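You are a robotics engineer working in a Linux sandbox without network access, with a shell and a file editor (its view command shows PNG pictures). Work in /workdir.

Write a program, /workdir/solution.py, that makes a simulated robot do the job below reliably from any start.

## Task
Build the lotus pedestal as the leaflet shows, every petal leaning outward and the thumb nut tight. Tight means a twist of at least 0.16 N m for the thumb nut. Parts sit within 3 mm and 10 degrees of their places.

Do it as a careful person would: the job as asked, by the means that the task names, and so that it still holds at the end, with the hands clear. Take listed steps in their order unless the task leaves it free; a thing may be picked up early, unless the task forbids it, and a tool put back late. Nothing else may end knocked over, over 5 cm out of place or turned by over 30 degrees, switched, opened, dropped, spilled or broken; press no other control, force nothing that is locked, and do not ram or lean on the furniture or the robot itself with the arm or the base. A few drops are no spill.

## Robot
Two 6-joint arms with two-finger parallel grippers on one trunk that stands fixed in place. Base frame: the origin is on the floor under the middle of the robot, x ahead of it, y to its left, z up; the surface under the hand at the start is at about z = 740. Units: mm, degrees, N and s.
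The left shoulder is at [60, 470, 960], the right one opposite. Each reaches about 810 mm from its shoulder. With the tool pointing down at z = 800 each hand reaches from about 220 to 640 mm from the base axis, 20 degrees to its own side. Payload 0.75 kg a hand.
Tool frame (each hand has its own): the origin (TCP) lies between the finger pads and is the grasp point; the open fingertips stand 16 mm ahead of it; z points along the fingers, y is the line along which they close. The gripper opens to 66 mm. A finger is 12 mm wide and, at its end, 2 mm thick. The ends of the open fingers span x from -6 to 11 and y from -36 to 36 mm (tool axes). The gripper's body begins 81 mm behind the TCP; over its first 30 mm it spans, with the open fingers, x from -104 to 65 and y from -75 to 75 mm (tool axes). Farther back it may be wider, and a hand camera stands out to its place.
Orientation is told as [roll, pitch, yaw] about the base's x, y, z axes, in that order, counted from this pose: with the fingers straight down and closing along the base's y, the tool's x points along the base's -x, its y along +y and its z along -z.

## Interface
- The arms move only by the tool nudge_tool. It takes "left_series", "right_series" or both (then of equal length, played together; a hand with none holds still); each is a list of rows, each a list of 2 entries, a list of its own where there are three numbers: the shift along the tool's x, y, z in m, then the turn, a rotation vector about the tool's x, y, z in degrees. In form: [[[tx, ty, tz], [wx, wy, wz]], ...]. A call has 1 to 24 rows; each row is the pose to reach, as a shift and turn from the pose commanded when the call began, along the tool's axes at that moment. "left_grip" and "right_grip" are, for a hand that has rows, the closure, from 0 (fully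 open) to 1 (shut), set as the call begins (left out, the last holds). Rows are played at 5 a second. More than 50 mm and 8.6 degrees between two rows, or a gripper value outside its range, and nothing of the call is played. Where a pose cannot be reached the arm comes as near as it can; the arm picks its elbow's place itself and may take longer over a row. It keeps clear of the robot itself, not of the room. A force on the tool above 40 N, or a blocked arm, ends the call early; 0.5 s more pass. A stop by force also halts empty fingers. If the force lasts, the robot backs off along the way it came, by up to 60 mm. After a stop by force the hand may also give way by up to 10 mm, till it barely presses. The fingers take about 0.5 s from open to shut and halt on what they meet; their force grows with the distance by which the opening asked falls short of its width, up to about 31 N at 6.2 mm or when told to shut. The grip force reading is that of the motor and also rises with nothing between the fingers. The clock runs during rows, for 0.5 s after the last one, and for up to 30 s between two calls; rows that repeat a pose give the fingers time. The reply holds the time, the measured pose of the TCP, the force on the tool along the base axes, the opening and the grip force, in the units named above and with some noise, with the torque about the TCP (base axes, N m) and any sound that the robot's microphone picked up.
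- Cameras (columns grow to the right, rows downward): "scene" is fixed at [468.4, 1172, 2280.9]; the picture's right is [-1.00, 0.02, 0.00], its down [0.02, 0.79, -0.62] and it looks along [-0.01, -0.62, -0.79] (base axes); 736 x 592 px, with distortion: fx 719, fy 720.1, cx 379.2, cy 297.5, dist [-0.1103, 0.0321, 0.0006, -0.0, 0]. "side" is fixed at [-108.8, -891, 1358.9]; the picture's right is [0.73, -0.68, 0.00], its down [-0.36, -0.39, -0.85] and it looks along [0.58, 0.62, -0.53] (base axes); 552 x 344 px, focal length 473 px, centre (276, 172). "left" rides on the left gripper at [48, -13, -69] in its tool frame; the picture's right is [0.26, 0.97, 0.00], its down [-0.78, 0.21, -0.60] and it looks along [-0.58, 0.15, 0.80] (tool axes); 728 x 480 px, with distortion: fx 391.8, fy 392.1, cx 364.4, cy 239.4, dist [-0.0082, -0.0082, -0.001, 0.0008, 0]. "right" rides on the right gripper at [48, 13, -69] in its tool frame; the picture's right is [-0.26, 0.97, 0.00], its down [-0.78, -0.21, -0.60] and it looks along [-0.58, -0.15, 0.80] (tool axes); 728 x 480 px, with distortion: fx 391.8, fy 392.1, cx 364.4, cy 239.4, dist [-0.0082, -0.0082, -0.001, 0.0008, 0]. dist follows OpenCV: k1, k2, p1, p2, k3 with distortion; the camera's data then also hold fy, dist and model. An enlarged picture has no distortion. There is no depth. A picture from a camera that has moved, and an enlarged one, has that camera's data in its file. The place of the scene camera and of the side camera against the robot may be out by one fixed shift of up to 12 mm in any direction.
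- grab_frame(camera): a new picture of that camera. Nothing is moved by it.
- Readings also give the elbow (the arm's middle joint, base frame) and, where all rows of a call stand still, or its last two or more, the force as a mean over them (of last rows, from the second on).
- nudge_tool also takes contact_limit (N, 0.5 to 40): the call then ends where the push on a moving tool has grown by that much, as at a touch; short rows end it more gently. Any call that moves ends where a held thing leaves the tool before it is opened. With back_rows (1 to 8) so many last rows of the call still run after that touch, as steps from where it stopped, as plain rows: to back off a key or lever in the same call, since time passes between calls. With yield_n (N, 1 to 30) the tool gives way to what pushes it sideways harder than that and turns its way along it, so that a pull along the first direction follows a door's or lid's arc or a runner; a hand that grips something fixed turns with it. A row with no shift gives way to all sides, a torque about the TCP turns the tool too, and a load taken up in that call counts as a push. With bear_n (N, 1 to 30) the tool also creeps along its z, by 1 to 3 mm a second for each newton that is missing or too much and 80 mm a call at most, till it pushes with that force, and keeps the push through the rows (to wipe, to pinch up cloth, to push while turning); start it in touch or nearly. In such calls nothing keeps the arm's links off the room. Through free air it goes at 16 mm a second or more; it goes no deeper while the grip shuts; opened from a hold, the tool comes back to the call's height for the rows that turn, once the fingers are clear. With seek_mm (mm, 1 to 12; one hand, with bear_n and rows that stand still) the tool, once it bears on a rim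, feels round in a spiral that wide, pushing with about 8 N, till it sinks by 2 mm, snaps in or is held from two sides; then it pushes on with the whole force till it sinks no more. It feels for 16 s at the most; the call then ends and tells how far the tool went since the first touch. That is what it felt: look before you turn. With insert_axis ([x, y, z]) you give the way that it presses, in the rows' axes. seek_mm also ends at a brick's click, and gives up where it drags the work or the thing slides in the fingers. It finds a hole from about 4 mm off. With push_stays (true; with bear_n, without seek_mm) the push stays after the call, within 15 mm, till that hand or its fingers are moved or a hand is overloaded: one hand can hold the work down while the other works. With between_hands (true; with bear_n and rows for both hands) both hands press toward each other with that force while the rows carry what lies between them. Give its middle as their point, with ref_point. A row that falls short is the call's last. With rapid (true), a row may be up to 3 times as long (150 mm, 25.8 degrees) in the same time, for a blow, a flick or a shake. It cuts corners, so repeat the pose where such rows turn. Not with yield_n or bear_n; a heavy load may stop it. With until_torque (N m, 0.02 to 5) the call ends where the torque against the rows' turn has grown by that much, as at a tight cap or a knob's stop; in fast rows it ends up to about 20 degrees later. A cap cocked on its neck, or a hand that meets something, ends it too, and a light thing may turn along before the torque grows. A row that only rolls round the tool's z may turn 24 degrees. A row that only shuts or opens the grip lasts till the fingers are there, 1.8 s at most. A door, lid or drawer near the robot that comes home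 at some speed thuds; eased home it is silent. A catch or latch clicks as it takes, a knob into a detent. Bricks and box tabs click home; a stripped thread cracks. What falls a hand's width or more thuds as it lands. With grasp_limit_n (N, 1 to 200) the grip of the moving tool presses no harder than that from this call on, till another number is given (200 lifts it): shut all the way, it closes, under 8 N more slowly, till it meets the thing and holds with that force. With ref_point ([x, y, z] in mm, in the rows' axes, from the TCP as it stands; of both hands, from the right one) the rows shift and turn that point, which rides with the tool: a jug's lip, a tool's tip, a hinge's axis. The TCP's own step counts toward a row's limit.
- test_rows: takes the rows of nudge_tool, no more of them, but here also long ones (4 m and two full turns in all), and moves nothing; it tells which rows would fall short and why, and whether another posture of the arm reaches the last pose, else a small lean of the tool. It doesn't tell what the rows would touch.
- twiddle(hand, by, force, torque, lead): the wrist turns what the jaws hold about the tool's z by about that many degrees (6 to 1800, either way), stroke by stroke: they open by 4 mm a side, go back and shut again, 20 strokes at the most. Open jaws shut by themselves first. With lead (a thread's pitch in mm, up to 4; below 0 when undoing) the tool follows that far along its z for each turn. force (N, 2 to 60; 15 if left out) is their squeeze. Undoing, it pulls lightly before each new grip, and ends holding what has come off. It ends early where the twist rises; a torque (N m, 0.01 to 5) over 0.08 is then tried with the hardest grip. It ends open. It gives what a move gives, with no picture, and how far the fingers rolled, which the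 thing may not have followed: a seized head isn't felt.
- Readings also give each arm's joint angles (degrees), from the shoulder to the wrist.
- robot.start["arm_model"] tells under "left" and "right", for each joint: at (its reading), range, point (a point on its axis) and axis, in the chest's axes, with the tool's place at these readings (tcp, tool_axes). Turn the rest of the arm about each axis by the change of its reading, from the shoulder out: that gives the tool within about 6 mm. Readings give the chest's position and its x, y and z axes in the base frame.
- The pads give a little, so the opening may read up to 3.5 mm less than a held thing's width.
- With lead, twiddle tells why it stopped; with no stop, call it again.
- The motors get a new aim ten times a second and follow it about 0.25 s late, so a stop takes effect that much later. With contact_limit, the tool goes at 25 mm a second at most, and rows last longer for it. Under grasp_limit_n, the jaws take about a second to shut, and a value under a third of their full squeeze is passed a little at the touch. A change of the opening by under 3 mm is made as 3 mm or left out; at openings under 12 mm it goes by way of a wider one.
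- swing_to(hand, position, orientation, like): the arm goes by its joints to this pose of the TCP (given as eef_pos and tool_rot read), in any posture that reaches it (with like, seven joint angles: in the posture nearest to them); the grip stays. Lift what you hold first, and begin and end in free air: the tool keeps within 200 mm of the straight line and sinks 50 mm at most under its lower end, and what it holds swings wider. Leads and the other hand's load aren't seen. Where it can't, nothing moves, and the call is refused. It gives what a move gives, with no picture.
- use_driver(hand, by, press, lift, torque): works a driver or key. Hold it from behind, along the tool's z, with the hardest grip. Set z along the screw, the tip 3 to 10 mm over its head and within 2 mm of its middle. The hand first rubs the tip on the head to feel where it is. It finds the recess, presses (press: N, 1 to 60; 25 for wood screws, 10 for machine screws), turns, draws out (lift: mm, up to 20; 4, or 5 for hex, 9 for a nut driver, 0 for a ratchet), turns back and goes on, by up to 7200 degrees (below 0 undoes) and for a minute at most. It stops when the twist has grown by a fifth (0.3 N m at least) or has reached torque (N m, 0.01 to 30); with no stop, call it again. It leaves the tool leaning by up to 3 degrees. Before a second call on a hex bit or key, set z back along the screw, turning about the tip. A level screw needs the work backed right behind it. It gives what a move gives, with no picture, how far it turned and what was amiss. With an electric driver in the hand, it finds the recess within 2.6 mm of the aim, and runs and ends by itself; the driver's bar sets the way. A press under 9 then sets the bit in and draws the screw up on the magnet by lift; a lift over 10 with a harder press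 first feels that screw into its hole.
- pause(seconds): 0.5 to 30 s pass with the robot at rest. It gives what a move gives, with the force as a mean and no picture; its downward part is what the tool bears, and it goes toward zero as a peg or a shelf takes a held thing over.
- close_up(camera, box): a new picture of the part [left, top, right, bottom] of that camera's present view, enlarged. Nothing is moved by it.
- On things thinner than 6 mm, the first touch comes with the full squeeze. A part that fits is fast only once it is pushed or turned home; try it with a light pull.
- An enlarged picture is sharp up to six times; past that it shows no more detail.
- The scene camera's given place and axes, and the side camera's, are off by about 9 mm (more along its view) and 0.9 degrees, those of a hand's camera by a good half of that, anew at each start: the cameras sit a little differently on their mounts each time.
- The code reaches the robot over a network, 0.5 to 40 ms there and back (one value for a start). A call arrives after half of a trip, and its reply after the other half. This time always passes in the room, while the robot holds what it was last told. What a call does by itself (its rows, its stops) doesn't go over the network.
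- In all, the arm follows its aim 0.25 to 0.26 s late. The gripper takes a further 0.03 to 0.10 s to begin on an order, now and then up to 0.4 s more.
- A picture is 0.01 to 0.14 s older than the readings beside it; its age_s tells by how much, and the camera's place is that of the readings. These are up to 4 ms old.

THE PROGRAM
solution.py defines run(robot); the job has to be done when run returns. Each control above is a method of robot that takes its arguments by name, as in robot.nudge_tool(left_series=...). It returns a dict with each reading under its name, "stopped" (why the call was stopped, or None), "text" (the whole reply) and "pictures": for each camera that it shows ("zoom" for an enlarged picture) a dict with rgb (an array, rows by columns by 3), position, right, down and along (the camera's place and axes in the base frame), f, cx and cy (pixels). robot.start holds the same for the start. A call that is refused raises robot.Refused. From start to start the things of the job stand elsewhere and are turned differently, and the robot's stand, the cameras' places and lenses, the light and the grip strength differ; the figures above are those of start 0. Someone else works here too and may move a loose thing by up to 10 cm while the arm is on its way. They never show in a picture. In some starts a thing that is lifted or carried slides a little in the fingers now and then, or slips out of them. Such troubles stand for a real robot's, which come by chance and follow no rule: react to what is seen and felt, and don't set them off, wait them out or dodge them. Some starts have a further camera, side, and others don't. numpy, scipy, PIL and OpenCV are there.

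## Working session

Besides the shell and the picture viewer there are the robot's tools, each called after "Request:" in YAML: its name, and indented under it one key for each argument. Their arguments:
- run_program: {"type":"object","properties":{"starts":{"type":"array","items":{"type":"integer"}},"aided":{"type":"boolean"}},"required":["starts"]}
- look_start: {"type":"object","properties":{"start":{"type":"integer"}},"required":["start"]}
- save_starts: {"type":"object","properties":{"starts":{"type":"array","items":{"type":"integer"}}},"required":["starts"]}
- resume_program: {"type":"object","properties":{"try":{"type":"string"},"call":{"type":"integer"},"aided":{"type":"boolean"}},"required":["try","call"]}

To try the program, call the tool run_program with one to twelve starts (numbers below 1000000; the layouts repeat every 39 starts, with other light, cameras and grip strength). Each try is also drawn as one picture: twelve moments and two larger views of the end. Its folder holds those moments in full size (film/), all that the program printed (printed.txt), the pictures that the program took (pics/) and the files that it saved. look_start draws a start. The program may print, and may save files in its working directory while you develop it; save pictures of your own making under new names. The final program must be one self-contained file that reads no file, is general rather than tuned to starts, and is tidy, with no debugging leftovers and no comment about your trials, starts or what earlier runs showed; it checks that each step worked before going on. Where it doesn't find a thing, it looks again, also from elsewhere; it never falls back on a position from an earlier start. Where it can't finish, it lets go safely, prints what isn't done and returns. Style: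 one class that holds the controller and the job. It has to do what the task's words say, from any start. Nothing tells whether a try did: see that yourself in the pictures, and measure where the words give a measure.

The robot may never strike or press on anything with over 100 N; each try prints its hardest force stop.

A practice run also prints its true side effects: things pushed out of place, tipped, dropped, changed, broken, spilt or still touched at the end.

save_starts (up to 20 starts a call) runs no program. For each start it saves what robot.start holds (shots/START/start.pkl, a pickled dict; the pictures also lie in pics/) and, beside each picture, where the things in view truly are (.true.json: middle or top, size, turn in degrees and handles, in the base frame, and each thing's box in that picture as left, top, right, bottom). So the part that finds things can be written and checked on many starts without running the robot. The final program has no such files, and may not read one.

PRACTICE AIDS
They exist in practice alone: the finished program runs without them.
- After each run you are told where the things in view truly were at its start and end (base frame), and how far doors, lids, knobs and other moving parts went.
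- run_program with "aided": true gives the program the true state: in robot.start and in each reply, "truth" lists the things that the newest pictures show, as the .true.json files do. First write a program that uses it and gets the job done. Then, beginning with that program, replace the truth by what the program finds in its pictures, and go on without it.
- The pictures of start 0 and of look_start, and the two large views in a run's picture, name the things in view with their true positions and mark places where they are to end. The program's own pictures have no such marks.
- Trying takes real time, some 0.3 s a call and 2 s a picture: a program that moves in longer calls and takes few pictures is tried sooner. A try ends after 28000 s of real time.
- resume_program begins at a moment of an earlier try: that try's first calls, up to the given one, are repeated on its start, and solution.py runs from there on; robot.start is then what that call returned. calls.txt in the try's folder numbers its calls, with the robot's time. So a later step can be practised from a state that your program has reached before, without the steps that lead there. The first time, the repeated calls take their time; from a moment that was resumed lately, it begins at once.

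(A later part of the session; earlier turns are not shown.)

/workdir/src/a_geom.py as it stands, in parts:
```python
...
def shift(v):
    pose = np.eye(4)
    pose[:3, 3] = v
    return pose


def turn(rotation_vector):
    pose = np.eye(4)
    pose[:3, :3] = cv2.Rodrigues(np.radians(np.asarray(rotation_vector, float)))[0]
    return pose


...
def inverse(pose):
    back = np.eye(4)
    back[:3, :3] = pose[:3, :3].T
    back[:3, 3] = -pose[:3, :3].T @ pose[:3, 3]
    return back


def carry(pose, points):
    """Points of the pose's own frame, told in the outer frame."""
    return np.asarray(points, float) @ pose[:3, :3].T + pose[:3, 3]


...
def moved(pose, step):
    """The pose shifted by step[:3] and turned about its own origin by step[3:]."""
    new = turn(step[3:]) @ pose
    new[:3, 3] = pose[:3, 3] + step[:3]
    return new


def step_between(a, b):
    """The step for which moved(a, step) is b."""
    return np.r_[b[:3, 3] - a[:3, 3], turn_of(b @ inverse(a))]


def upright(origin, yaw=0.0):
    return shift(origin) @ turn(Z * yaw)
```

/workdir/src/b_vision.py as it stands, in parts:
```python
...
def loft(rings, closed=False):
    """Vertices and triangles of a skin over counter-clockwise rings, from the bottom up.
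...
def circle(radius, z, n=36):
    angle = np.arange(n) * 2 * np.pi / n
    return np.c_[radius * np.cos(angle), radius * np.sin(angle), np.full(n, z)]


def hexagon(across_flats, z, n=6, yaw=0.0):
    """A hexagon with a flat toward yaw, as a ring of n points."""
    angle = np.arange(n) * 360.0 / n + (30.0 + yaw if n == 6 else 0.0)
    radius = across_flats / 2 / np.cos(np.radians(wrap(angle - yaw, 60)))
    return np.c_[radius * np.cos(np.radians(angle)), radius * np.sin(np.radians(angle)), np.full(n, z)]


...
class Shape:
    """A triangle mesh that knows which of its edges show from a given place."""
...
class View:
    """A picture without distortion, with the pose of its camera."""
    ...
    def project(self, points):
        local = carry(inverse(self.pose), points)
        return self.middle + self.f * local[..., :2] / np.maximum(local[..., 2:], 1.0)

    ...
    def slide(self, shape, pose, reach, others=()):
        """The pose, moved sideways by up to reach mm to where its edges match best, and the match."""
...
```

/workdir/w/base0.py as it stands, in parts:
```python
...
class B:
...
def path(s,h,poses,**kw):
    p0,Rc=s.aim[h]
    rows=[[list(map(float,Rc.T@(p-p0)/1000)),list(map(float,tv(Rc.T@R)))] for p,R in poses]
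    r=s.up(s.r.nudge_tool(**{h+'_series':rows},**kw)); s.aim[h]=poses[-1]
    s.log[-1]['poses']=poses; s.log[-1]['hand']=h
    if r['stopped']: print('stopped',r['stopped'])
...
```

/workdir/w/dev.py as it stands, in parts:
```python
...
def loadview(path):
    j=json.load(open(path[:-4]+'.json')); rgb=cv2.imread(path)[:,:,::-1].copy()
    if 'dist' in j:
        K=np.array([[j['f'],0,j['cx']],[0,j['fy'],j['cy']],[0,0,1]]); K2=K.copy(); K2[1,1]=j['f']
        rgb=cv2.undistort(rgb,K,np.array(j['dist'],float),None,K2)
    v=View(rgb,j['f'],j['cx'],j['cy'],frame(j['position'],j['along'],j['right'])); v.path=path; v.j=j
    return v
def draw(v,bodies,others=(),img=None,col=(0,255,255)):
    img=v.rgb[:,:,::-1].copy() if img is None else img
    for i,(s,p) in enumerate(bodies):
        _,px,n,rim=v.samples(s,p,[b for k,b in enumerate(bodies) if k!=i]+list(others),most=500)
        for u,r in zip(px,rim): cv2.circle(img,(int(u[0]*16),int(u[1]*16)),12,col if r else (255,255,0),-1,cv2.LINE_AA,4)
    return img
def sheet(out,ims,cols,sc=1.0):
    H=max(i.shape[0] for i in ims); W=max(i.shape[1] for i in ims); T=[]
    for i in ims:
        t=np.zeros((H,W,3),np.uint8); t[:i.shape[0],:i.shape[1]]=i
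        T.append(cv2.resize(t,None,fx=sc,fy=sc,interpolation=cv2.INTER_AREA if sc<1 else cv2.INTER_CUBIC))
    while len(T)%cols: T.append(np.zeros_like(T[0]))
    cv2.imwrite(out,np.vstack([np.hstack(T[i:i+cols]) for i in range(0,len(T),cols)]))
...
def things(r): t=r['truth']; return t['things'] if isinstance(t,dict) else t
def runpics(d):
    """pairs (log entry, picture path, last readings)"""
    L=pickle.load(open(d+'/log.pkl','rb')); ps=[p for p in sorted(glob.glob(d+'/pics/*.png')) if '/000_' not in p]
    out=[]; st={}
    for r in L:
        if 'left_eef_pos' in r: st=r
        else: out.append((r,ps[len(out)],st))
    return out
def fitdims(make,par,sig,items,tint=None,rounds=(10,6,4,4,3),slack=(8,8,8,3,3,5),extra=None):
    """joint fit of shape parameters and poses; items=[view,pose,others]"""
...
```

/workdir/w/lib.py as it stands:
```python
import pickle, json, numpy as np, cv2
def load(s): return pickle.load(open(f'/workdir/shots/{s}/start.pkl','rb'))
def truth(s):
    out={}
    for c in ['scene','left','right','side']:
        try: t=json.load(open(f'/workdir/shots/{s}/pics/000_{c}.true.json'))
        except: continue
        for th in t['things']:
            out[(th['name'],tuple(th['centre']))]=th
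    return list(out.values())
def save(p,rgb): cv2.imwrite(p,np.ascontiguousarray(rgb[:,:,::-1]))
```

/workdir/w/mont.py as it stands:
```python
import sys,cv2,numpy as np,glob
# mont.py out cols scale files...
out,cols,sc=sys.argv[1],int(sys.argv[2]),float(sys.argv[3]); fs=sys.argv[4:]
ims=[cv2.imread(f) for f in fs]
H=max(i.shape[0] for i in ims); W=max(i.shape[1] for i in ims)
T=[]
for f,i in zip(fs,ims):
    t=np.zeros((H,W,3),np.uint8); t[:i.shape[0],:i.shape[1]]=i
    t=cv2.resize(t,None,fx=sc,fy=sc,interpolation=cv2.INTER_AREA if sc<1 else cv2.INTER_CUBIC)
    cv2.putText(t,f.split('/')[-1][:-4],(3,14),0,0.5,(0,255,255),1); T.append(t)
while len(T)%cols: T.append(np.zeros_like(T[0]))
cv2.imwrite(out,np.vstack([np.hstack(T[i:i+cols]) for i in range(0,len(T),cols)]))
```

View /workdir/w/b.png

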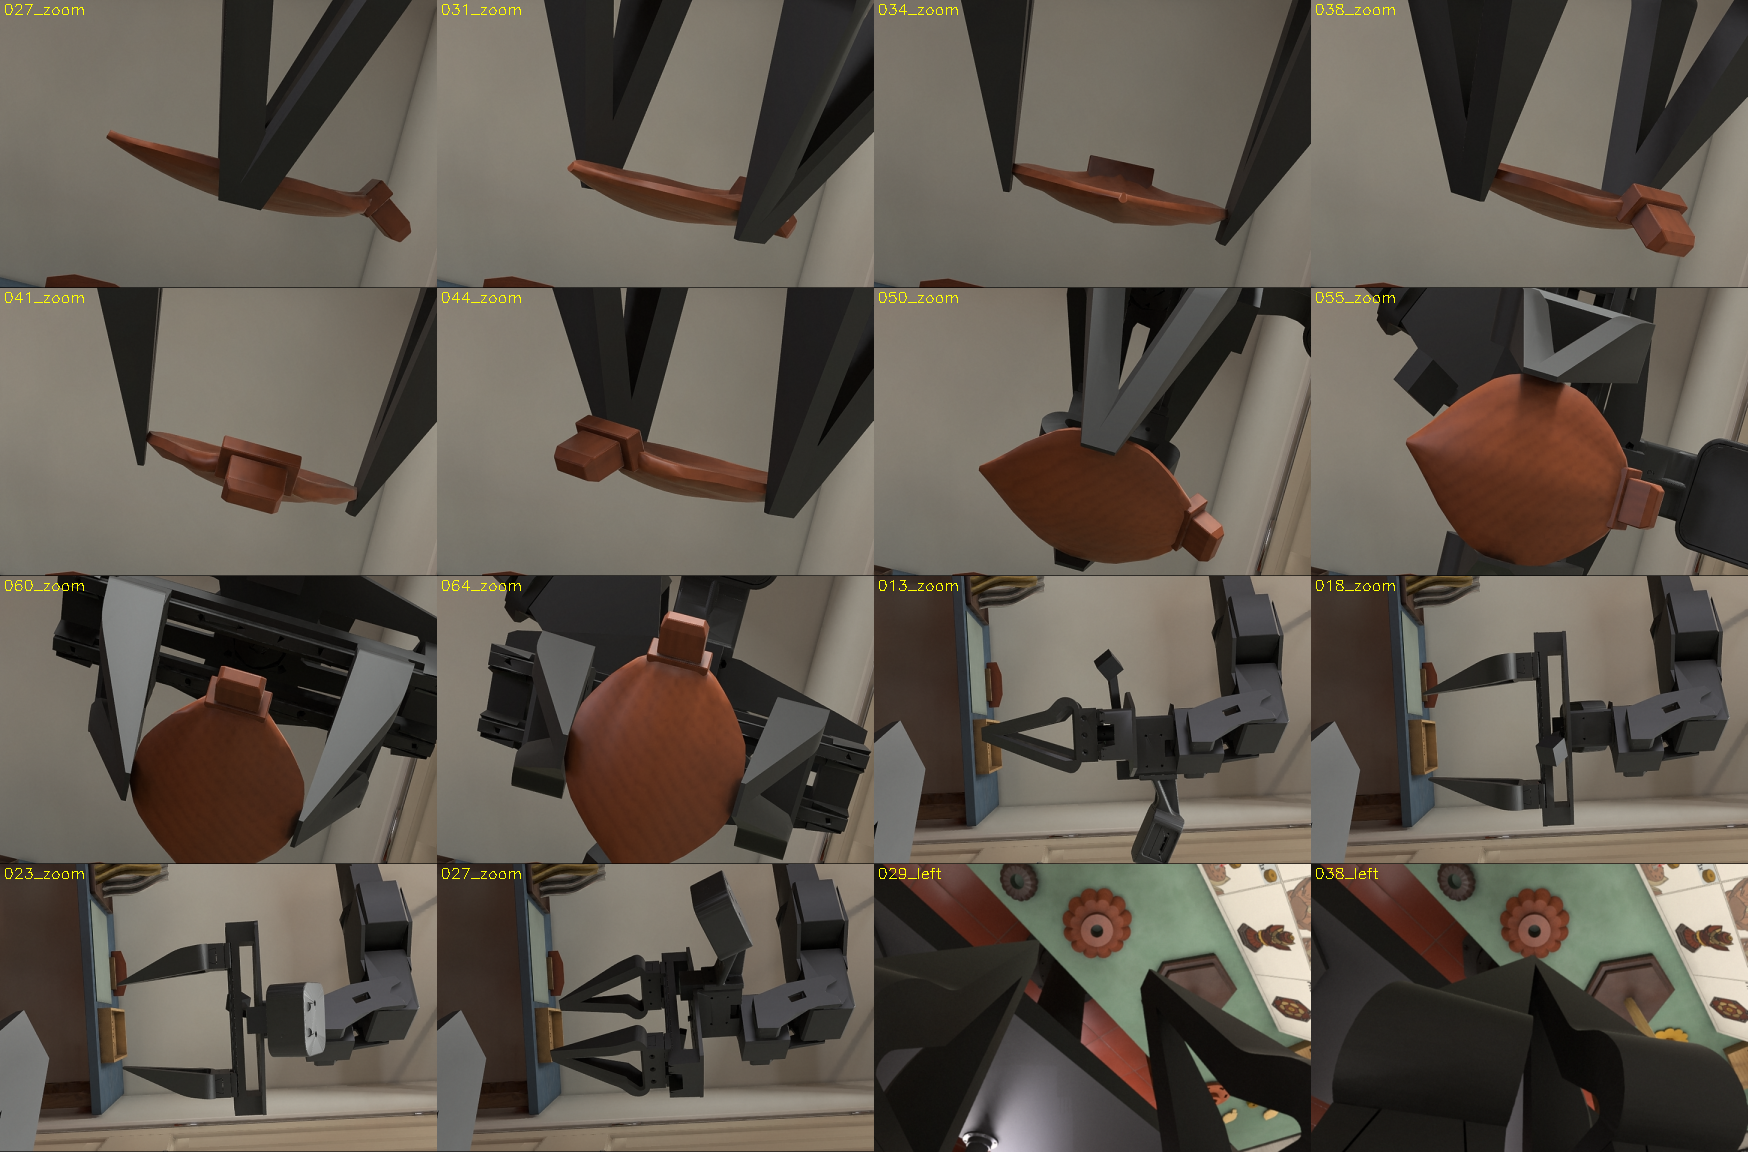

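```bash
cd /workdir && cat > w/t.py <<'E'
import sys; sys.path.insert(0,'/workdir/w')
from lib import *
T=truth(0)
print(set(t['name'] for t in T)); print(T[0]); print([t for t in T if 'petal'==t['name'][-5:]][0])
for s in range(39):
    T=truth(s); b=[t for t in T if t['name']=='pedestal base'][0]
    o=f"{s:2d} B({b['centre'][0]:.0f},{b['centre'][1]:.0f}) "
    for t in T:
        if t['name'][-5:]!='petal': continue
        c=t['centre']; sy=470 if t['name'][0]=='l' else -470
        d=np.hypot(c[0]-60,c[1]-sy); az=np.degrees(np.arctan2(c[1]-sy,c[0]-60))
        rel=(t['yaw']-az+180)%360-180
        if d>590 or c[2]>748: o+=f"{t['name'][0].upper()}{d:.0f}/{rel:.0f}"+(f"/z{c[2]-740:.0f}t{t.get('tilt',0):.0f}" if c[2]>748 else '')+' '
    print(o)
E
python3 w/t.py
```

```text
{'ribbed bead', 'large petal', 'flower plate', 'seed pod', 'petal skirt', 'narrow petal ring', 'stamen collar', 'wide petal ring', 'pedestal base', 'small petal'}
{'name': 'pedestal base', 'centre': [421.0, -49.0, 844.0], 'size': [149.0, 172.0, 209.0], 'yaw': 85.0, 'tilt': 0, 'foot_top_z': [740.0, 949.0], 'box': [165, 98, 230, 198]}
{'name': 'large petal', 'centre': [717.0, 190.0, 746.0], 'size': [43.0, 55.0, 68.0], 'yaw': -80.0, 'tilt': 56, 'foot_top_z': [710.0, 783.0]}
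 0 B(421,-49) L714/-57 L691/37/z33t5 L666/-71 S554/174/z37t5 
 1 B(390,21) L666/-76 L667/94 
 2 B(400,-90) L651/-79 L550/-147/z41t5 L626/-129 
 3 B(368,69) L606/-52 L610/-125 L554/-165/z41t5 
 4 B(450,10) L550/-159/z41t5 L653/-95 L676/60 S661/-119 
 5 B(462,65) L544/-171/z41t5 L673/-90 L727/25/z34t1 S713/72 
 6 B(451,45) L595/-30/z14t73 L615/-13 L715/103 S725/-66 S705/-145 
 7 B(363,-12) L614/164 L497/-153/z41t5 L612/84 S601/63 
 8 B(450,60) L534/-164/z41t5 L686/-14/z34t7 S500/89/z23t59 
 9 B(403,-37) L570/-154/z41t5 L666/-90 L634/-157/z41t5 
10 B(441,-41) L536/39/z22t29 L666/-70 L693/81 S595/-39 
11 B(397,9) L465/-176/z41t5 L617/-37 L569/-160/z41t5 
12 B(400,10) L464/-170/z41t5 L600/-102 L533/-171/z41t5 
13 B(450,10) L613/-101/z24t55 L663/45 S510/-42/z18t36 S670/18 
14 B(462,-36) L708/-50 L704/105 L539/41/z18t38 S587/165/z37t5 
15 B(400,-90) L644/66 L581/125/z24t55 
16 B(433,64) L515/-85/z19t42 L658/91 L456/-161/z14t43 S574/155/z37t5 S706/-97 
17 B(500,60) L586/-169/z41t5 L710/101 L655/-170/z41t5 S709/-104 
18 B(361,46) L610/-103 L469/-172/z41t5 L534/178/z41t5 L606/-31 S465/8/z23t59 
19 B(450,60) L640/123 L628/-135/z24t55 L625/-163/z41t5 S649/-133/z16t40 
20 B(355,-95) L483/-164/z41t5 L551/-166/z41t5 L647/-61 L611/-137 
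21 B(400,-90) L426/-3/z18t37 L605/127 L672/-24 S451/-42/z16t41 
22 B(378,-53) L480/-159/z41t5 L625/-111 S609/170 
23 B(400,-40) L517/-151/z41t5 L528/-170/z41t5 L608/113 L579/-154/z41t5 S627/92 
24 B(367,-61) L492/-160/z41t5 L646/-79 L596/168/z17t40 S605/66 
25 B(400,10) L629/-14 L605/107 S622/94 
26 B(387,8) L504/-157/z41t5 L600/152 L635/-37 
27 B(400,110) L608/-170/z12t47 L554/-151/z24t55 S637/45 
28 B(370,60) L486/-163/z41t5 L582/-141/z24t55 
29 B(450,-40) L636/1 L527/-26/z24t55 L696/138 L624/-136/z24t55 S670/124 
30 B(400,-90) L636/-35 L651/126 S495/172/z37t5 
31 B(400,10) L609/6/z18t37 L564/96/z24t55 
32 B(350,-90) L461/34/z18t37 L525/-92/z24t55 S426/157/z37t5 
33 B(400,60) L575/-154/z24t55 S612/-113 
34 B(383,26) L629/19/z18t37 L606/-99 S645/-113 
35 B(413,45) L663/-173 L488/25/z18t36 L644/-1 S589/-140/z12t48 S616/-48 
36 B(427,26) L617/-12 L496/-7/z17t41 L642/-128/z9t56 L667/88 
37 B(400,60) L595/126 L525/174/z41t5 L612/-96 S557/-136/z23t59 
38 B(366,-108) L628/-35 L671/-4 
```

```bash
cd /workdir && cat > w/m_base.py <<'E'
exec(open('/workdir/w/dev.py').read())
def make(p):
    a0,h0,c0,a1,h1,c1,af,zt,at,zs,rs,top=p
    return Shape(loft([hexagon(a0,0),hexagon(a0,h0-c0),hexagon(a0-2*c0,h0),hexagon(a1,h0),hexagon(a1,h1-c1),hexagon(a1-2*c1,h1)]),
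      loft([hexagon(af,h1),hexagon(af,zt),hexagon(at,zs)]),loft([circle(rs,zs,12),circle(rs,top-1,12),circle(rs-1,top,12)]))
par=[149,12,2,131,24,2,16,178,10,190,3,209]
S=make(par); items=[]
for s in (3,36):
  for r,p,st in runpics(f'/workdir/runs/009_start{s}'):
    if 'cal' not in r: continue
    t=[t for t in things(st) if t['name']=='pedestal base'] or t
    v=loadview(p); P=upright([*t[0]['centre'][:2],740],t[0]['yaw'])
    P1,sc=v.slide(S,P,45); f=v.fit(S,P1,[20,20,20,4,4,6]); print(p[-13:],round(sc,2),round(f.support,2),step_between(P,f.pose))
    if f.support>0.5: items.append([v,f.pose,()])
par,sd,sup=fitdims(make,par,[0.3,3,1,4,3,1,0.5,5,2,5,0.5,0.4],items,rounds=(6,4,4,3,3))
print(par,sd,sup); S=make(par)
def crop(v,S,p,sc=3):
    px=v.project(carry(p,S.points)); lo=np.maximum(px.min(0)-10,0).astype(int); hi=np.minimum(px.max(0)+10,v.size).astype(int)
    w=View(cv2.resize(v.rgb[lo[1]:hi[1],lo[0]:hi[0]],None,fx=sc,fy=sc,interpolation=cv2.INTER_CUBIC),v.f*sc,*((v.middle-lo+0.5)*sc-0.5),v.pose)
    return draw(w,[(S,p)])
sheet('/workdir/w/a.png',[crop(v,S,p) for v,p,_ in items[:40:7]],3,0.9)
E
python3 w/m_base.py
```

```text
/007_left.png 0.58 0.66 [-16.89 -16.58   2.51  -1.61   2.45  -1.4 ]
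/010_left.png 0.57 0.72 [-16.88 -10.19   3.1   -0.12   2.86  -0.6 ]
/012_left.png 0.61 0.74 [-11.62 -12.04   5.91  -0.69   2.35  -0.14]
/014_left.png 0.54 0.71 [-16.37  -9.36   0.48  -0.15   4.1   -1.04]
/017_left.png 0.61 0.67 [-16.88 -18.64   3.46  -2.17   2.4   -2.  ]
/020_left.png 0.57 0.69 [-10.79 -10.65   8.05  -0.19   1.74  -0.41]
/024_left.png 0.6 0.72 [ -3.72 -19.48  21.48  -3.31  -0.74  -1.21]
/026_left.png 0.64 0.67 [-19.53 -13.38   1.5   -1.39   1.29  -1.99]
/030_left.png 0.57 0.69 [-15.36 -13.73  -1.89  -1.37   2.44  -2.7 ]
/033_left.png 0.58 0.7 [ -8.71 -13.08   0.46  -1.94   1.8   -2.68]
/037_left.png 0.63 0.7 [-16.02 -20.48   7.74  -2.17   1.51  -1.51]
/040_left.png 0.55 0.69 [ -8.33 -13.84  12.33  -0.39   1.17  -0.63]
125_right.png 0.53 0.67 [13.16 22.84  5.19  3.23 -1.24 -3.92]
127_right.png 0.46 0.52 [-0.04 28.36 14.14  0.7   0.84 -4.96]
131_right.png 0.56 0.71 [15.49 13.85 -2.05 -0.44 -1.14 -4.27]
133_right.png 0.56 0.7 [15.64  3.44 -2.18 -1.19  0.13 -4.88]
136_right.png 0.56 0.71 [17.94 20.17  4.02  0.89 -0.55 -4.11]
138_right.png 0.6 0.69 [16.3  13.57  2.39  0.33 -0.37 -4.66]
142_right.png 0.48 0.69 [-4.71 26.86 10.34  4.44  1.5  -2.87]
145_right.png 0.56 0.67 [14.67 22.62  4.38  0.43 -1.78 -4.76]
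148_right.png 0.57 0.7 [16.92  9.42 -0.56 -1.23 -0.19 -4.45]
/007_left.png 0.57 0.64 [-0.5   7.12  3.01  0.33  1.11  1.03]
/010_left.png 0.63 0.63 [-5.28  8.6   3.02  0.04  0.66  0.64]
/012_left.png 0.57 0.63 [-6.45 11.25 -0.88 -0.21  1.2   0.96]
/016_left.png 0.52 0.65 [-1.86  9.57  1.32  0.21  1.72  1.22]
/019_left.png 0.52 0.6 [4.51 4.34 3.84 1.35 0.97 0.56]
/023_left.png 0.55 0.58 [-0.54  7.4   4.97 -0.01  0.68  0.96]
/025_left.png 0.57 0.64 [0.98 5.4  4.06 0.13 1.02 0.61]
/029_left.png 0.55 0.67 [-3.87  9.84 -1.49 -0.21  1.04  1.45]
/035_left.png 0.56 0.61 [4.06 0.29 2.55 0.15 0.93 0.71]
/037_left.png 0.61 0.61 [ 2.48  0.83  4.68 -0.56  0.67  0.84]
/041_left.png 0.53 0.61 [-0.03  7.63  3.07 -0.11  1.12  0.89]
/043_left.png 0.53 0.64 [1.44 6.13 3.87 1.24 1.27 0.8 ]
128_right.png 0.22 0.41 [ -5.59 -24.38 -35.86  -6.12  -1.79   7.4 ]
132_right.png 0.44 0.65 [30.48 11.13 29.44 -3.23 -4.57  4.82]
136_right.png 0.4 0.52 [ 14.07 -18.64 -21.59  -4.56  -1.69   5.85]
138_right.png 0.49 0.51 [ 27.75 -12.88  -2.94  -4.01  -1.96   3.56]
140_right.png 0.42 0.61 [36.75  6.52 26.3  -3.54 -5.68  4.58]
144_right.png 0.45 0.62 [  4.63 -22.59 -32.25  -6.46  -3.67   3.61]
148_right.png 0.41 0.6 [34.24  2.61 21.19 -4.13 -4.39  4.54]
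150_right.png 0.45 0.45 [ 31.84 -13.08   3.89  -0.83  -2.63   5.45]
154_right.png 0.27 0.68 [  8.57 -32.42 -25.52  -2.88  -3.58   5.99]
157_right.png 0.42 0.6 [25.   21.25 31.43 -4.18 -5.29  5.97]
160_right.png 0.43 0.45 [ 30.67 -13.2    4.09  -0.97  -2.13   5.88]
162_right.png 0.46 0.72 [  9.6  -29.6  -30.14  -7.24  -3.85   3.62]
[149.26  10.8   -0.09 124.07  25.62   0.1   16.08 182.75   8.03 191.34   2.9  208.38] [0.2  0.12 0.04 0.17 0.13 0.03 0.05 0.39 0.2  0.29 0.06 0.29] [0.8  0.8  0.79 0.78 0.82 0.84 0.79 0.88 0.82 0.84 0.82 0.89 0.75 0.52 0.84 0.86 0.86 0.81 0.8  0.75 0.87 0.8  0.73 0.78 0.73 0.74 0.66 0.75 0.79 0.65 0.72
 0.72 0.79 0.8  0.63 0.67 0.69 0.74 0.73 0.84 0.77 0.88]
```

View /workdir/w/a.png

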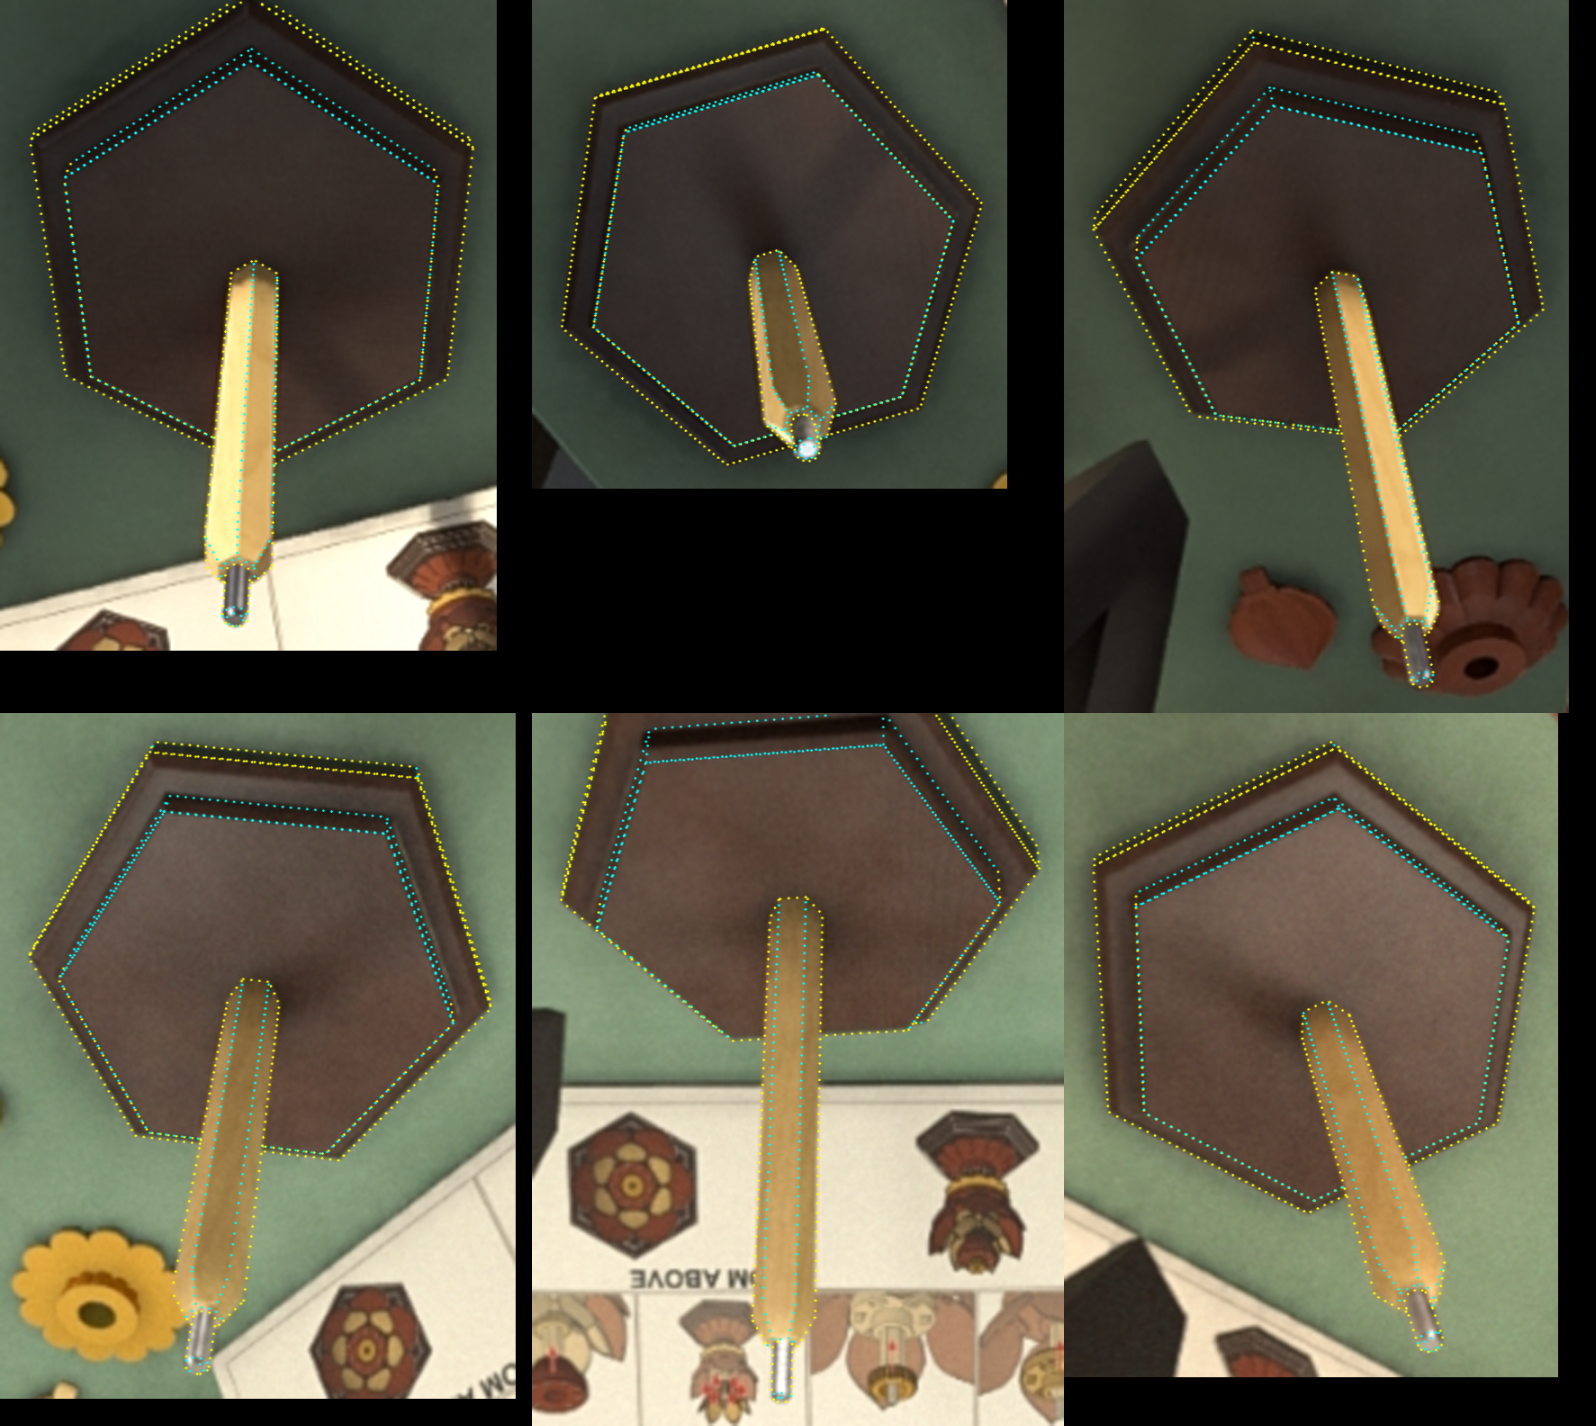

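```bash
cd /workdir && cat > w/m_arm.py <<'E'
exec(open('/workdir/w/dev.py').read())
import os
S=Shape(loft([hexagon(149,0),hexagon(149,10.7),hexagon(124.2,10.7),hexagon(124.2,25.8)]),
      loft([hexagon(16,25.8),hexagon(16,183),hexagon(8,191.5)]),loft([circle(3,191.5,12),circle(3,208,12),circle(2,209,12)]))
SG={'left':-1,'right':1}
def rpy(r): return turn(Z*r[2])@turn(Y*r[1])@turn(X*r[0])@np.diag([-1.,1,-1,1])
def q6(st,h): q=st[h+'_joint angles']; return np.array(q[:2]+q[3:])
L1=np.hypot(300,60); A1=np.degrees(np.arctan2(60,300))
def chain(h,q):
    s=SG[h]; F=[]
    T=shift([60,-470*s,960])@turn(Z*s*q[0]); F.append(T)
    T=T@turn(Y*q[1]); F.append(T)
    T=T@shift([60,0,300])@turn(Y*q[2]); F.append(T)
    T=T@shift(Z*300)@turn(Z*s*q[3]); F.append(T)
    T=T@turn(Y*q[4]); F.append(T)
    T=T@turn(Z*s*q[5]); F.append(T)
    return F,T@shift(Z*199.7)
def torques(h,q):
    F,T=chain(h,q); s=SG[h]
    ax=[F[0][:3,2]*s,F[1][:3,1],F[2][:3,1],F[3][:3,2]*s,F[4][:3,1],F[5][:3,2]*s]
    masses=[(1,0.79,carry(F[1],[20,0,206])),(2,0.32,carry(F[2],[0,0,105])),(3,0.41,carry(F[3],[0,0,-50])),(4,0.12,carry(F[4],[0,0,46])),(5,0.6,carry(F[5],[-12,0,70+45]))]
    return np.array([sum(np.cross(c-F[j][:3,3],-Z*9.81*m)@ax[j] for k,m,c in masses if k>=j)/1000 for j in range(6)])
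if not os.path.exists('/workdir/w/cal.pkl'):
  D={}
  for s in (3,36):
    prev={}
    for r,p,st in runpics(f'/workdir/runs/009_start{s}'):
        h=r.get('cal') or r.get('small')
        if not h: continue
        t=[t for t in things(st) if t['name']=='pedestal base'] or t
        v=loadview(p); P=upright([*t[0]['centre'][:2],740],t[0]['yaw']); best=None
        for yaw in (0,-5,5):
          for tilt in ([0,0,0],[4,4,0],[-4,-4,0]):
            P1,sc=v.slide(S,moved(P,np.r_[0,0,0,np.array(tilt)+Z*yaw]),50); f=v.fit(S,P1,[30,30,30,5,5,6]); f=v.fit(S,f.pose,[30,30,30,5,5,6],reaches=(6,3,3))
            if best is None or f.support>best.support: best=f
          if best.support>0.75: break
        tool=shift(st[h+'_eef_pos'])@rpy(st[h+'_tool_rot'])
        D.setdefault((s,h),[]).append(dict(q=q6(st,h),qa=st.get('qa'),tool=tool,cam=v.pose,fit=best.pose,sup=best.support,spread=best.spread,true=P,small='small' in r))
  pickle.dump(D,open('/workdir/w/cal.pkl','wb'))
D=pickle.load(open('/workdir/w/cal.pkl','rb'))
if __name__=='__main__':
  for (s,h),L in D.items():
    L=[d for d in L if d['sup']>0.7]
    print(s,h,len(L),'sd',np.mean([np.sqrt(np.diag(d['spread'])) for d in L],0))
    print('  mount',np.mean([step_between(np.eye(4),inverse(d['tool'])@d['cam']) for d in L],0),'fk diff',np.mean([step_between(d['tool'],chain(h,d['q'])[1]) for d in L],0))
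    for name,sig in (('off',[3]*6+[1e-3]*5+[5,5,5,.7,.7,.7]+[1e-3]*6),('off+flex',[3]*6+[1,1,5,5,5]+[5,5,5,.7,.7,.7]+[1e-3]*6),('all',[3]*6+[1,1,5,5,5]+[5,5,5,.7,.7,.7]+[5,5,5,1,1,1e-3])):
        sig=np.array(sig)
        for d in L: d['tau']=torques(h,d['q'])
        def res(x,raw=False):
            out=[]
            for d in L:
                T0=chain(h,d['q'])[1]; T1=shift([60,-470*SG[h],960])@moved(np.eye(4),x[17:23])@shift([-60,470*SG[h],-960])@chain(h,d['q']+x[:6]+np.r_[0,x[6:11]*d['tau'][1:]])[1]
                C=T1@inverse(T0)@d['cam']@moved(np.eye(4),x[11:17]); e=step_between(d['true'],C@inverse(d['cam'])@d['fit'])
                out.append(e if raw else e/[1,1,1.5,.3,.3,.3])
            return np.array(out) if raw else np.r_[np.ravel(out),x/sig]
        x=np.zeros(len(sig))
        for it in range(3):
            r0=res(x); J=np.array([(res(x+np.eye(len(x))[k]*1e-3)-r0)/1e-3 for k in range(len(x))]).T; x-=np.linalg.lstsq(J,r0,rcond=None)[0]
        e=res(x,True); sm=np.array([d['small'] for d in L])
        print('  ',name,'rms',np.sqrt((e[~sm]**2).mean(0)),'small sd',e[sm].std(0),'\n      off',x[:6],'flex',x[6:11],'cam',x[11:17],x[17:] if name=='all' else '')
E
python3 w/m_arm.py
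```

```text
3 left 26 sd [0.27 0.31 0.68 0.2  0.2  0.31]
  mount [ 47.88 -12.79 -68.27 -31.21 -23.89  72.41] fk diff [ 0.3  -0.29  0.07  0.05  0.01 -0.04]
   off rms [0.55 0.84 1.36 0.28 0.18 0.16] small sd [0.14 0.14 0.32 0.05 0.05 0.04] 
      off [ 0.75  0.09  0.32 -2.88 -0.04  2.02] flex [-0.  0. -0.  0. -0.] cam [ 1.39 -1.45  0.75  0.09  0.07 -0.1 ] 
   off+flex rms [0.52 0.55 1.06 0.27 0.16 0.16] small sd [0.16 0.15 0.28 0.05 0.05 0.04] 
      off [ 0.79  0.41 -1.81 -2.93  0.02  2.09] flex [-0.01  0.56 -0.84 -0.86  0.53] cam [ 1.79 -1.18 -0.78  0.1   0.06 -0.13] 
   all rms [0.53 0.35 0.96 0.2  0.14 0.15] small sd [0.16 0.16 0.25 0.05 0.05 0.04] 
      off [ 0.96 -0.46 -0.42 -2.84  0.14  2.24] flex [ 0.05  0.31 -0.31 -0.36  0.08] cam [ 1.58 -1.94 -1.2   0.06  0.02 -0.16] [ 3.94 -2.25 -0.76  0.08 -0.14 -0.  ]
3 right 23 sd [0.3  0.39 0.69 0.24 0.19 0.34]
  mount [ 47.7   12.65 -68.33 -25.77 -33.38 100.74] fk diff [ 0.14  0.3  -0.01 -0.04  0.01  0.04]
   off rms [0.41 1.32 0.87 0.31 0.16 0.18] small sd [0.18 0.21 0.35 0.11 0.07 0.04] 
      off [-1.1   0.67 -0.83  0.98  3.06 -5.04] flex [ 0. -0. -0.  0. -0.] cam [-1.83  0.84 -6.24 -0.28 -0.2  -0.43] 
   off+flex rms [0.37 1.12 0.77 0.26 0.16 0.19] small sd [0.18 0.22 0.34 0.11 0.08 0.04] 
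      off [-1.02  0.26 -0.11  0.9   2.82 -4.96] flex [ 0.06 -0.19 -0.56  0.58  0.03] cam [-2.25  0.83 -6.38 -0.14 -0.19 -0.41] 
   all rms [0.42 0.98 0.91 0.22 0.18 0.14] small sd [0.17 0.2  0.34 0.11 0.07 0.04] 
      off [-0.88  0.38  0.72  1.08  2.79 -4.79] flex [ 0.07 -0.31  0.09  0.58 -0.28] cam [-2.37  0.02 -5.62 -0.08 -0.1  -0.33] [ 2.74  0.62  0.2   0.37 -0.59 -0.  ]
36 left 24 sd [0.31 0.3  0.66 0.21 0.21 0.33]
  mount [ 48.04 -12.54 -68.55 -31.18 -23.98  72.41] fk diff [ 0.17 -0.33  0.1   0.03  0.   -0.03]
   off rms [0.18 0.29 0.49 0.19 0.15 0.15] small sd [0.29 0.16 0.15 0.06 0.05 0.07] 
      off [ 0.28  0.16 -0.12 -0.46 -0.3  -0.56] flex [-0.  0. -0.  0.  0.] cam [-6.19  2.61  4.46  0.2   0.07  0.22] 
   off+flex rms [0.28 0.22 0.45 0.18 0.15 0.14] small sd [0.29 0.16 0.15 0.06 0.05 0.07] 
      off [ 0.27  0.26 -0.25 -0.45 -0.31 -0.57] flex [-0.01  0.03 -0.22 -0.09  1.67] cam [-6.18  2.65  4.08  0.22  0.08  0.23] 
   all rms [0.21 0.21 0.4  0.18 0.12 0.15] small sd [0.24 0.15 0.14 0.06 0.06 0.07] 
      off [-0.    0.46 -0.64 -0.46 -0.31 -0.82] flex [-0.01  0.1  -0.2  -0.1   1.63] cam [-5.17  2.9   4.75  0.27  0.    0.17] [-3.   -1.13  0.2  -0.06 -0.07  0.  ]
36 right 25 sd [0.35 0.34 0.67 0.23 0.2  0.35]
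  mount [ 48.32  12.87 -68.77 -25.68 -33.36 100.77] fk diff [ 0.17  0.25 -0.12 -0.04  0.03  0.03]
   off rms [0.64 0.76 0.92 0.33 0.18 0.32] small sd [0.15 0.15 0.24 0.05 0.08 0.06] 
      off [-2.14 -0.55 -0.02  6.44  0.07  3.22] flex [ 0. -0.  0. -0.  0.] cam [-2.28 -6.19 -4.45 -0.5  -0.01  0.31] 
   off+flex rms [0.5  0.6  0.81 0.36 0.19 0.3 ] small sd [0.15 0.14 0.25 0.05 0.08 0.06] 
      off [-2.15 -1.07 -0.32  6.45  0.01  3.21] flex [ 0.06  0.14  0.19 -0.1   0.89] cam [-2.05 -5.89 -3.96 -0.49 -0.02  0.29] 
   all rms [0.27 0.37 0.5  0.2  0.17 0.24] small sd [0.13 0.12 0.25 0.05 0.07 0.06] 
      off [-1.83  0.73 -1.03  6.26 -0.22  3.48] flex [0.01 0.16 0.41 0.03 1.66] cam [ 0.5  -4.14 -1.47 -0.26 -0.34 -0.01] [-1.56 -6.91 -0.24  1.09 -0.23 -0.  ]
```

```bash
cd /workdir && cat > w/m_lag.py <<'E'
__name__='x'
exec(open('/workdir/w/m_arm.py').read())
for s in (3,36):
  L=pickle.load(open(f'/workdir/runs/009_start{s}/log.pkl','rb'))
  for h in SG:
    R=[r for r in L if r.get('hand')==h and 'qa' in r]; A=[]
    for a,b in zip(R,R[1:]):
        qa,qb=q6(a,h),q6(b,h); A.append((qb-qa,b['qa']-qb,torques(h,qb),b['qa']-a['qa'],len(b.get('poses',[]))))
    dq,lag,tau,dc=(np.array([a[k] for a in A]) for k in range(4)); n=np.array([a[4] for a in A])
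    print(s,h,len(A))
    for j in range(6):
        o=f'  j{j}'
        for sg in (1,-1):
          for nm,big in (('big',1),('small',0)):
            m=(sg*dq[:,j]>(4 if big else 0.25))&(big|(abs(dq[:,j])<4))&(sg*dc[:,j]>0)
            if m.sum()<2: o+=f' | {sg:+d}{nm} -'; continue
            o+=f' | {sg:+d}{nm} n{m.sum()} {lag[m,j].mean():.2f}±{lag[m,j].std():.2f}'
            if j in(1,2): k=lag[m,j]/tau[m,j]; o+=f' /tau {k.mean():.3f}±{k.std():.3f}'
        print(o)
    if h=='left' and s==3:
        for a in A[:13]: print('     ',a[0][1:3],a[1][1:3],a[2][1:5],a[1][3:])
E
python3 w/m_lag.py
```

```text
3 left 64
  j0 | +1big n5 0.08±0.02 | +1small n8 0.09±0.02 | -1big n7 0.08±0.02 | -1small n11 0.09±0.03
  j1 | +1big n7 -0.51±0.43 /tau -0.115±0.140 | +1small n3 -0.43±0.29 /tau -0.087±0.095 | -1big n4 -0.45±0.33 /tau -0.094±0.109 | -1small n2 -0.40±0.24 /tau -0.080±0.078
  j2 | +1big n4 -0.65±0.25 /tau -0.182±0.070 | +1small n6 -0.61±0.30 /tau -0.173±0.084 | -1big n8 -0.58±0.34 /tau -0.164±0.095 | -1small n7 -0.60±0.32 /tau -0.168±0.090
  j3 | +1big n5 -0.12±0.03 | +1small n17 -0.14±0.06 | -1big n4 -0.12±0.03 | -1small n20 -0.15±0.06
  j4 | +1big n6 -0.20±0.03 | +1small n14 -0.21±0.05 | -1big n5 -0.19±0.03 | -1small n20 -0.22±0.05
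  j5 | +1big n8 -0.06±0.05 | +1small n10 -0.06±0.05 | -1big n5 -0.05±0.04 | -1small n15 -0.08±0.06
      [ 23.5 -26.5] [-0.36 -0.71] [5.47 3.55 0.05 0.11] [-0.11 -0.18 -0.04]
      [-21.8  33.8] [-1.74  0.32] [3.39 3.69 0.14 0.26] [-0.24 -0.3  -0.19]
      [-0.1  3.6] [-0.41  0.13] [3.4  3.72 0.01 0.33] [ 0.18 -0.33 -0.04]
      [  5.8 -10.4] [-0.17 -0.73] [3.97 3.68 0.15 0.24] [-0.42  0.13  0.07]
      [ 23.5 -37.5] [ 0.23 -1.58] [ 6.1   3.47 -0.    0.05] [ 0.16  0.63 -0.36]
      [-55.3  71.9] [-1.28  0.43] [ 0.98  3.87 -0.02  0.45] [ 0.28 -0.43 -0.01]
      [ 55.1 -63.3] [-0.22 -0.67] [ 5.95  3.33 -0.36 -0.11] [ 0.52  0.29 -0.29]
      [  8.9 -27.2] [-0.02 -1.33] [6.76 3.35 0.03 0.06] [-0.32  0.52 -0.12]
      [ 0.4 -2.8] [-1.79 -0.07] [6.71 3.27 0.09 0.03] [0.25 0.25 0.38]
      [ 12.1 -16.3] [-0.18 -1.36] [ 7.56  3.18 -0.02  0.03] [0.13 0.45 0.39]
      [-15.1  30.7] [-2.61  0.44] [ 6.55  3.37 -0.12 -0.05] [ 0.06 -0.38  0.15]
      [-42.6  60.5] [-1.3   0.25] [ 2.69  3.74 -0.13  0.33] [ 0.01 -0.58  0.31]
      [ 7.1 -6.2] [-0.08 -0.69] [3.38 3.71 0.02 0.31] [-0.12 -0.09  0.2 ]
3 right 61
  j0 | +1big n5 0.17±0.00 | +1small n12 0.17±0.00 | -1big n5 0.17±0.00 | -1small n10 0.17±0.00
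  j1 | +1big n5 -0.36±0.04 /tau -0.048±0.004 | +1small n6 -0.36±0.04 /tau -0.048±0.004 | -1big n4 -0.36±0.03 /tau -0.048±0.003 | -1small -
  j2 | +1big n4 -0.66±0.07 /tau -0.194±0.019 | +1small n6 -0.66±0.09 /tau -0.191±0.023 | -1big n5 -0.66±0.08 /tau -0.193±0.022 | -1small n9 -0.64±0.10 /tau -0.187±0.028
  j3 | +1big n5 -0.14±0.07 | +1small n15 -0.18±0.11 | -1big n5 -0.14±0.07 | -1small n11 -0.17±0.10
  j4 | +1big n6 0.03±0.02 | +1small n13 0.04±0.03 | -1big n4 0.02±0.02 | -1small n12 0.03±0.03
  j5 | +1big n7 -0.01±0.16 | +1small n12 0.03±0.20 | -1big n4 -0.04±0.13 | -1small n13 0.04±0.21
36 left 64
  j0 | +1big n7 0.11±0.03 | +1small n13 0.12±0.04 | -1big n6 0.11±0.03 | -1small n10 0.12±0.04
  j1 | +1big n5 -0.30±0.05 /tau -0.051±0.010 | +1small n7 -0.29±0.06 /tau -0.050±0.011 | -1big n5 -0.30±0.05 /tau -0.051±0.010 | -1small -
  j2 | +1big n5 -0.37±0.30 /tau -0.105±0.095 | +1small n5 -0.37±0.30 /tau -0.105±0.095 | -1big n7 -0.40±0.35 /tau -0.116±0.110 | -1small n9 -0.44±0.39 /tau -0.127±0.123
  j3 | +1big n7 0.32±0.17 | +1small n16 0.24±0.24 | -1big n6 0.33±0.16 | -1small n15 0.25±0.24
  j4 | +1big n7 -0.70±0.41 | +1small n10 -0.64±0.48 | -1big n5 -0.74±0.36 | -1small n11 -0.62±0.50
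  j5 | +1big n8 -0.22±0.13 | +1small n17 -0.17±0.17 | -1big n6 -0.23±0.11 | -1small n11 -0.20±0.15
36 right 64
  j0 | +1big n7 -0.00±0.05 | +1small n7 -0.00±0.05 | -1big n7 -0.00±0.05 | -1small n9 0.00±0.05
  j1 | +1big n7 -0.06±0.16 /tau -0.008±0.021 | +1small n2 -0.02±0.09 /tau -0.003±0.012 | -1big n7 -0.06±0.16 /tau -0.008±0.021 | -1small n2 -0.02±0.09 /tau -0.003±0.012
  j2 | +1big n7 -0.77±0.13 /tau -0.214±0.034 | +1small n5 -0.78±0.11 /tau -0.218±0.030 | -1big n7 -0.77±0.13 /tau -0.214±0.034 | -1small n5 -0.78±0.11 /tau -0.218±0.030
  j3 | +1big n7 0.49±0.32 | +1small n11 0.42±0.39 | -1big n6 0.50±0.30 | -1small n13 0.39±0.41
  j4 | +1big n6 -0.04±0.02 | +1small n11 -0.04±0.02 | -1big n6 -0.04±0.02 | -1small n10 -0.04±0.02
  j5 | +1big n6 -0.45±0.35 | +1small n17 -0.24±0.54 | -1big n7 -0.43±0.38 | -1small n12 -0.34±0.47
```

```bash
cd /workdir && sed -i 's/&(sg\*dc\[:,j\]>0)/\&(sg*dc[:,j]>0); m=m.astype(bool)/; s/if h==.left. and s==3:/if 0:/' w/m_lag.py && python3 w/m_lag.py
```

```text
3 left 64
  j0 | +1big n5 0.07±0.05 | +1small n8 -0.03±0.13 | -1big n7 -0.14±0.16 | -1small n11 -0.13±0.09
  j1 | +1big n7 -0.12±0.17 /tau -0.023±0.031 | +1small n3 0.12±0.03 /tau 0.035±0.008 | -1big n4 -1.73±0.54 /tau -0.677±0.369 | -1small n2 -1.60±0.01 /tau -0.498±0.035
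  j2 | +1big n4 0.36±0.08 /tau 0.099±0.024 | +1small n6 0.02±0.20 /tau 0.005±0.056 | -1big n8 -0.94±0.40 /tau -0.274±0.123 | -1small n7 -0.64±0.28 /tau -0.176±0.076
  j3 | +1big n5 0.25±0.14 | +1small n17 0.20±0.14 | -1big n4 -0.27±0.11 | -1small n20 -0.14±0.17
  j4 | +1big n6 0.26±0.29 | +1small n14 0.07±0.21 | -1big n5 -0.40±0.10 | -1small n20 -0.32±0.14
  j5 | +1big n8 0.17±0.18 | +1small n10 0.11±0.19 | -1big n5 -0.14±0.18 | -1small n15 -0.12±0.21
3 right 61
  j0 | +1big n5 0.23±0.07 | +1small n12 0.14±0.10 | -1big n5 -0.28±0.14 | -1small n10 -0.18±0.10
  j1 | +1big n5 -0.50±0.29 /tau -0.067±0.034 | +1small n6 -0.23±0.11 /tau -0.040±0.020 | -1big n4 -2.07±0.33 /tau -0.425±0.064 | -1small -
  j2 | +1big n4 0.03±0.30 /tau 0.008±0.087 | +1small n6 0.07±0.22 /tau 0.019±0.059 | -1big n5 -0.46±0.46 /tau -0.127±0.131 | -1small n9 -0.34±0.24 /tau -0.093±0.066
  j3 | +1big n5 0.49±0.12 | +1small n15 0.16±0.15 | -1big n5 -0.29±0.14 | -1small n11 -0.11±0.18
  j4 | +1big n6 0.13±0.29 | +1small n13 0.02±0.24 | -1big n4 -0.21±0.25 | -1small n12 -0.43±0.26
  j5 | +1big n7 0.23±0.26 | +1small n12 0.26±0.21 | -1big n4 -0.23±0.08 | -1small n13 -0.20±0.23
36 left 64
  j0 | +1big n7 0.24±0.10 | +1small n13 0.13±0.11 | -1big n6 -0.23±0.12 | -1small n10 -0.20±0.10
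  j1 | +1big n5 -0.25±0.18 /tau -0.040±0.024 | +1small n7 -0.68±0.84 /tau -0.112±0.103 | -1big n5 -1.79±0.21 /tau -0.411±0.063 | -1small -
  j2 | +1big n5 0.18±0.19 /tau 0.049±0.053 | +1small n5 0.15±0.27 /tau 0.040±0.073 | -1big n7 -0.17±1.70 /tau -0.024±0.554 | -1small n9 -0.57±0.24 /tau -0.154±0.064
  j3 | +1big n7 0.32±0.22 | +1small n16 0.14±0.17 | -1big n6 -0.39±0.13 | -1small n15 -0.14±0.19
  j4 | +1big n7 -0.08±0.90 | +1small n10 0.11±0.23 | -1big n5 -0.38±0.28 | -1small n11 -0.37±0.20
  j5 | +1big n8 0.28±0.20 | +1small n17 0.17±0.22 | -1big n6 -0.24±0.31 | -1small n11 -0.10±0.14
36 right 64
  j0 | +1big n7 0.16±0.10 | +1small n7 0.10±0.07 | -1big n7 -0.23±0.06 | -1small n9 -0.09±0.10
  j1 | +1big n7 -0.41±0.33 /tau -0.054±0.040 | +1small n2 -0.26±0.13 /tau -0.045±0.023 | -1big n7 -2.32±0.27 /tau -0.429±0.082 | -1small n2 -2.32±0.13 /tau -0.408±0.023
  j2 | +1big n7 0.24±0.20 /tau 0.068±0.056 | +1small n5 0.16±0.19 /tau 0.042±0.051 | -1big n7 -0.52±0.48 /tau -0.149±0.141 | -1small n5 -0.50±0.24 /tau -0.136±0.066
  j3 | +1big n7 0.45±0.12 | +1small n11 0.17±0.14 | -1big n6 -0.37±0.15 | -1small n13 -0.11±0.21
  j4 | +1big n6 -0.01±0.27 | +1small n11 0.08±0.15 | -1big n6 -0.27±0.11 | -1small n10 -0.49±0.26
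  j5 | +1big n6 0.45±0.21 | +1small n17 0.19±0.15 | -1big n7 -0.42±0.15 | -1small n12 -0.06±0.21
```

```bash
cd /workdir && python3 w/mont.py w/a.png 5 0.52 $(ls runs/009_start26/pics/*zoom*.png)
```

```text
(no output)
```

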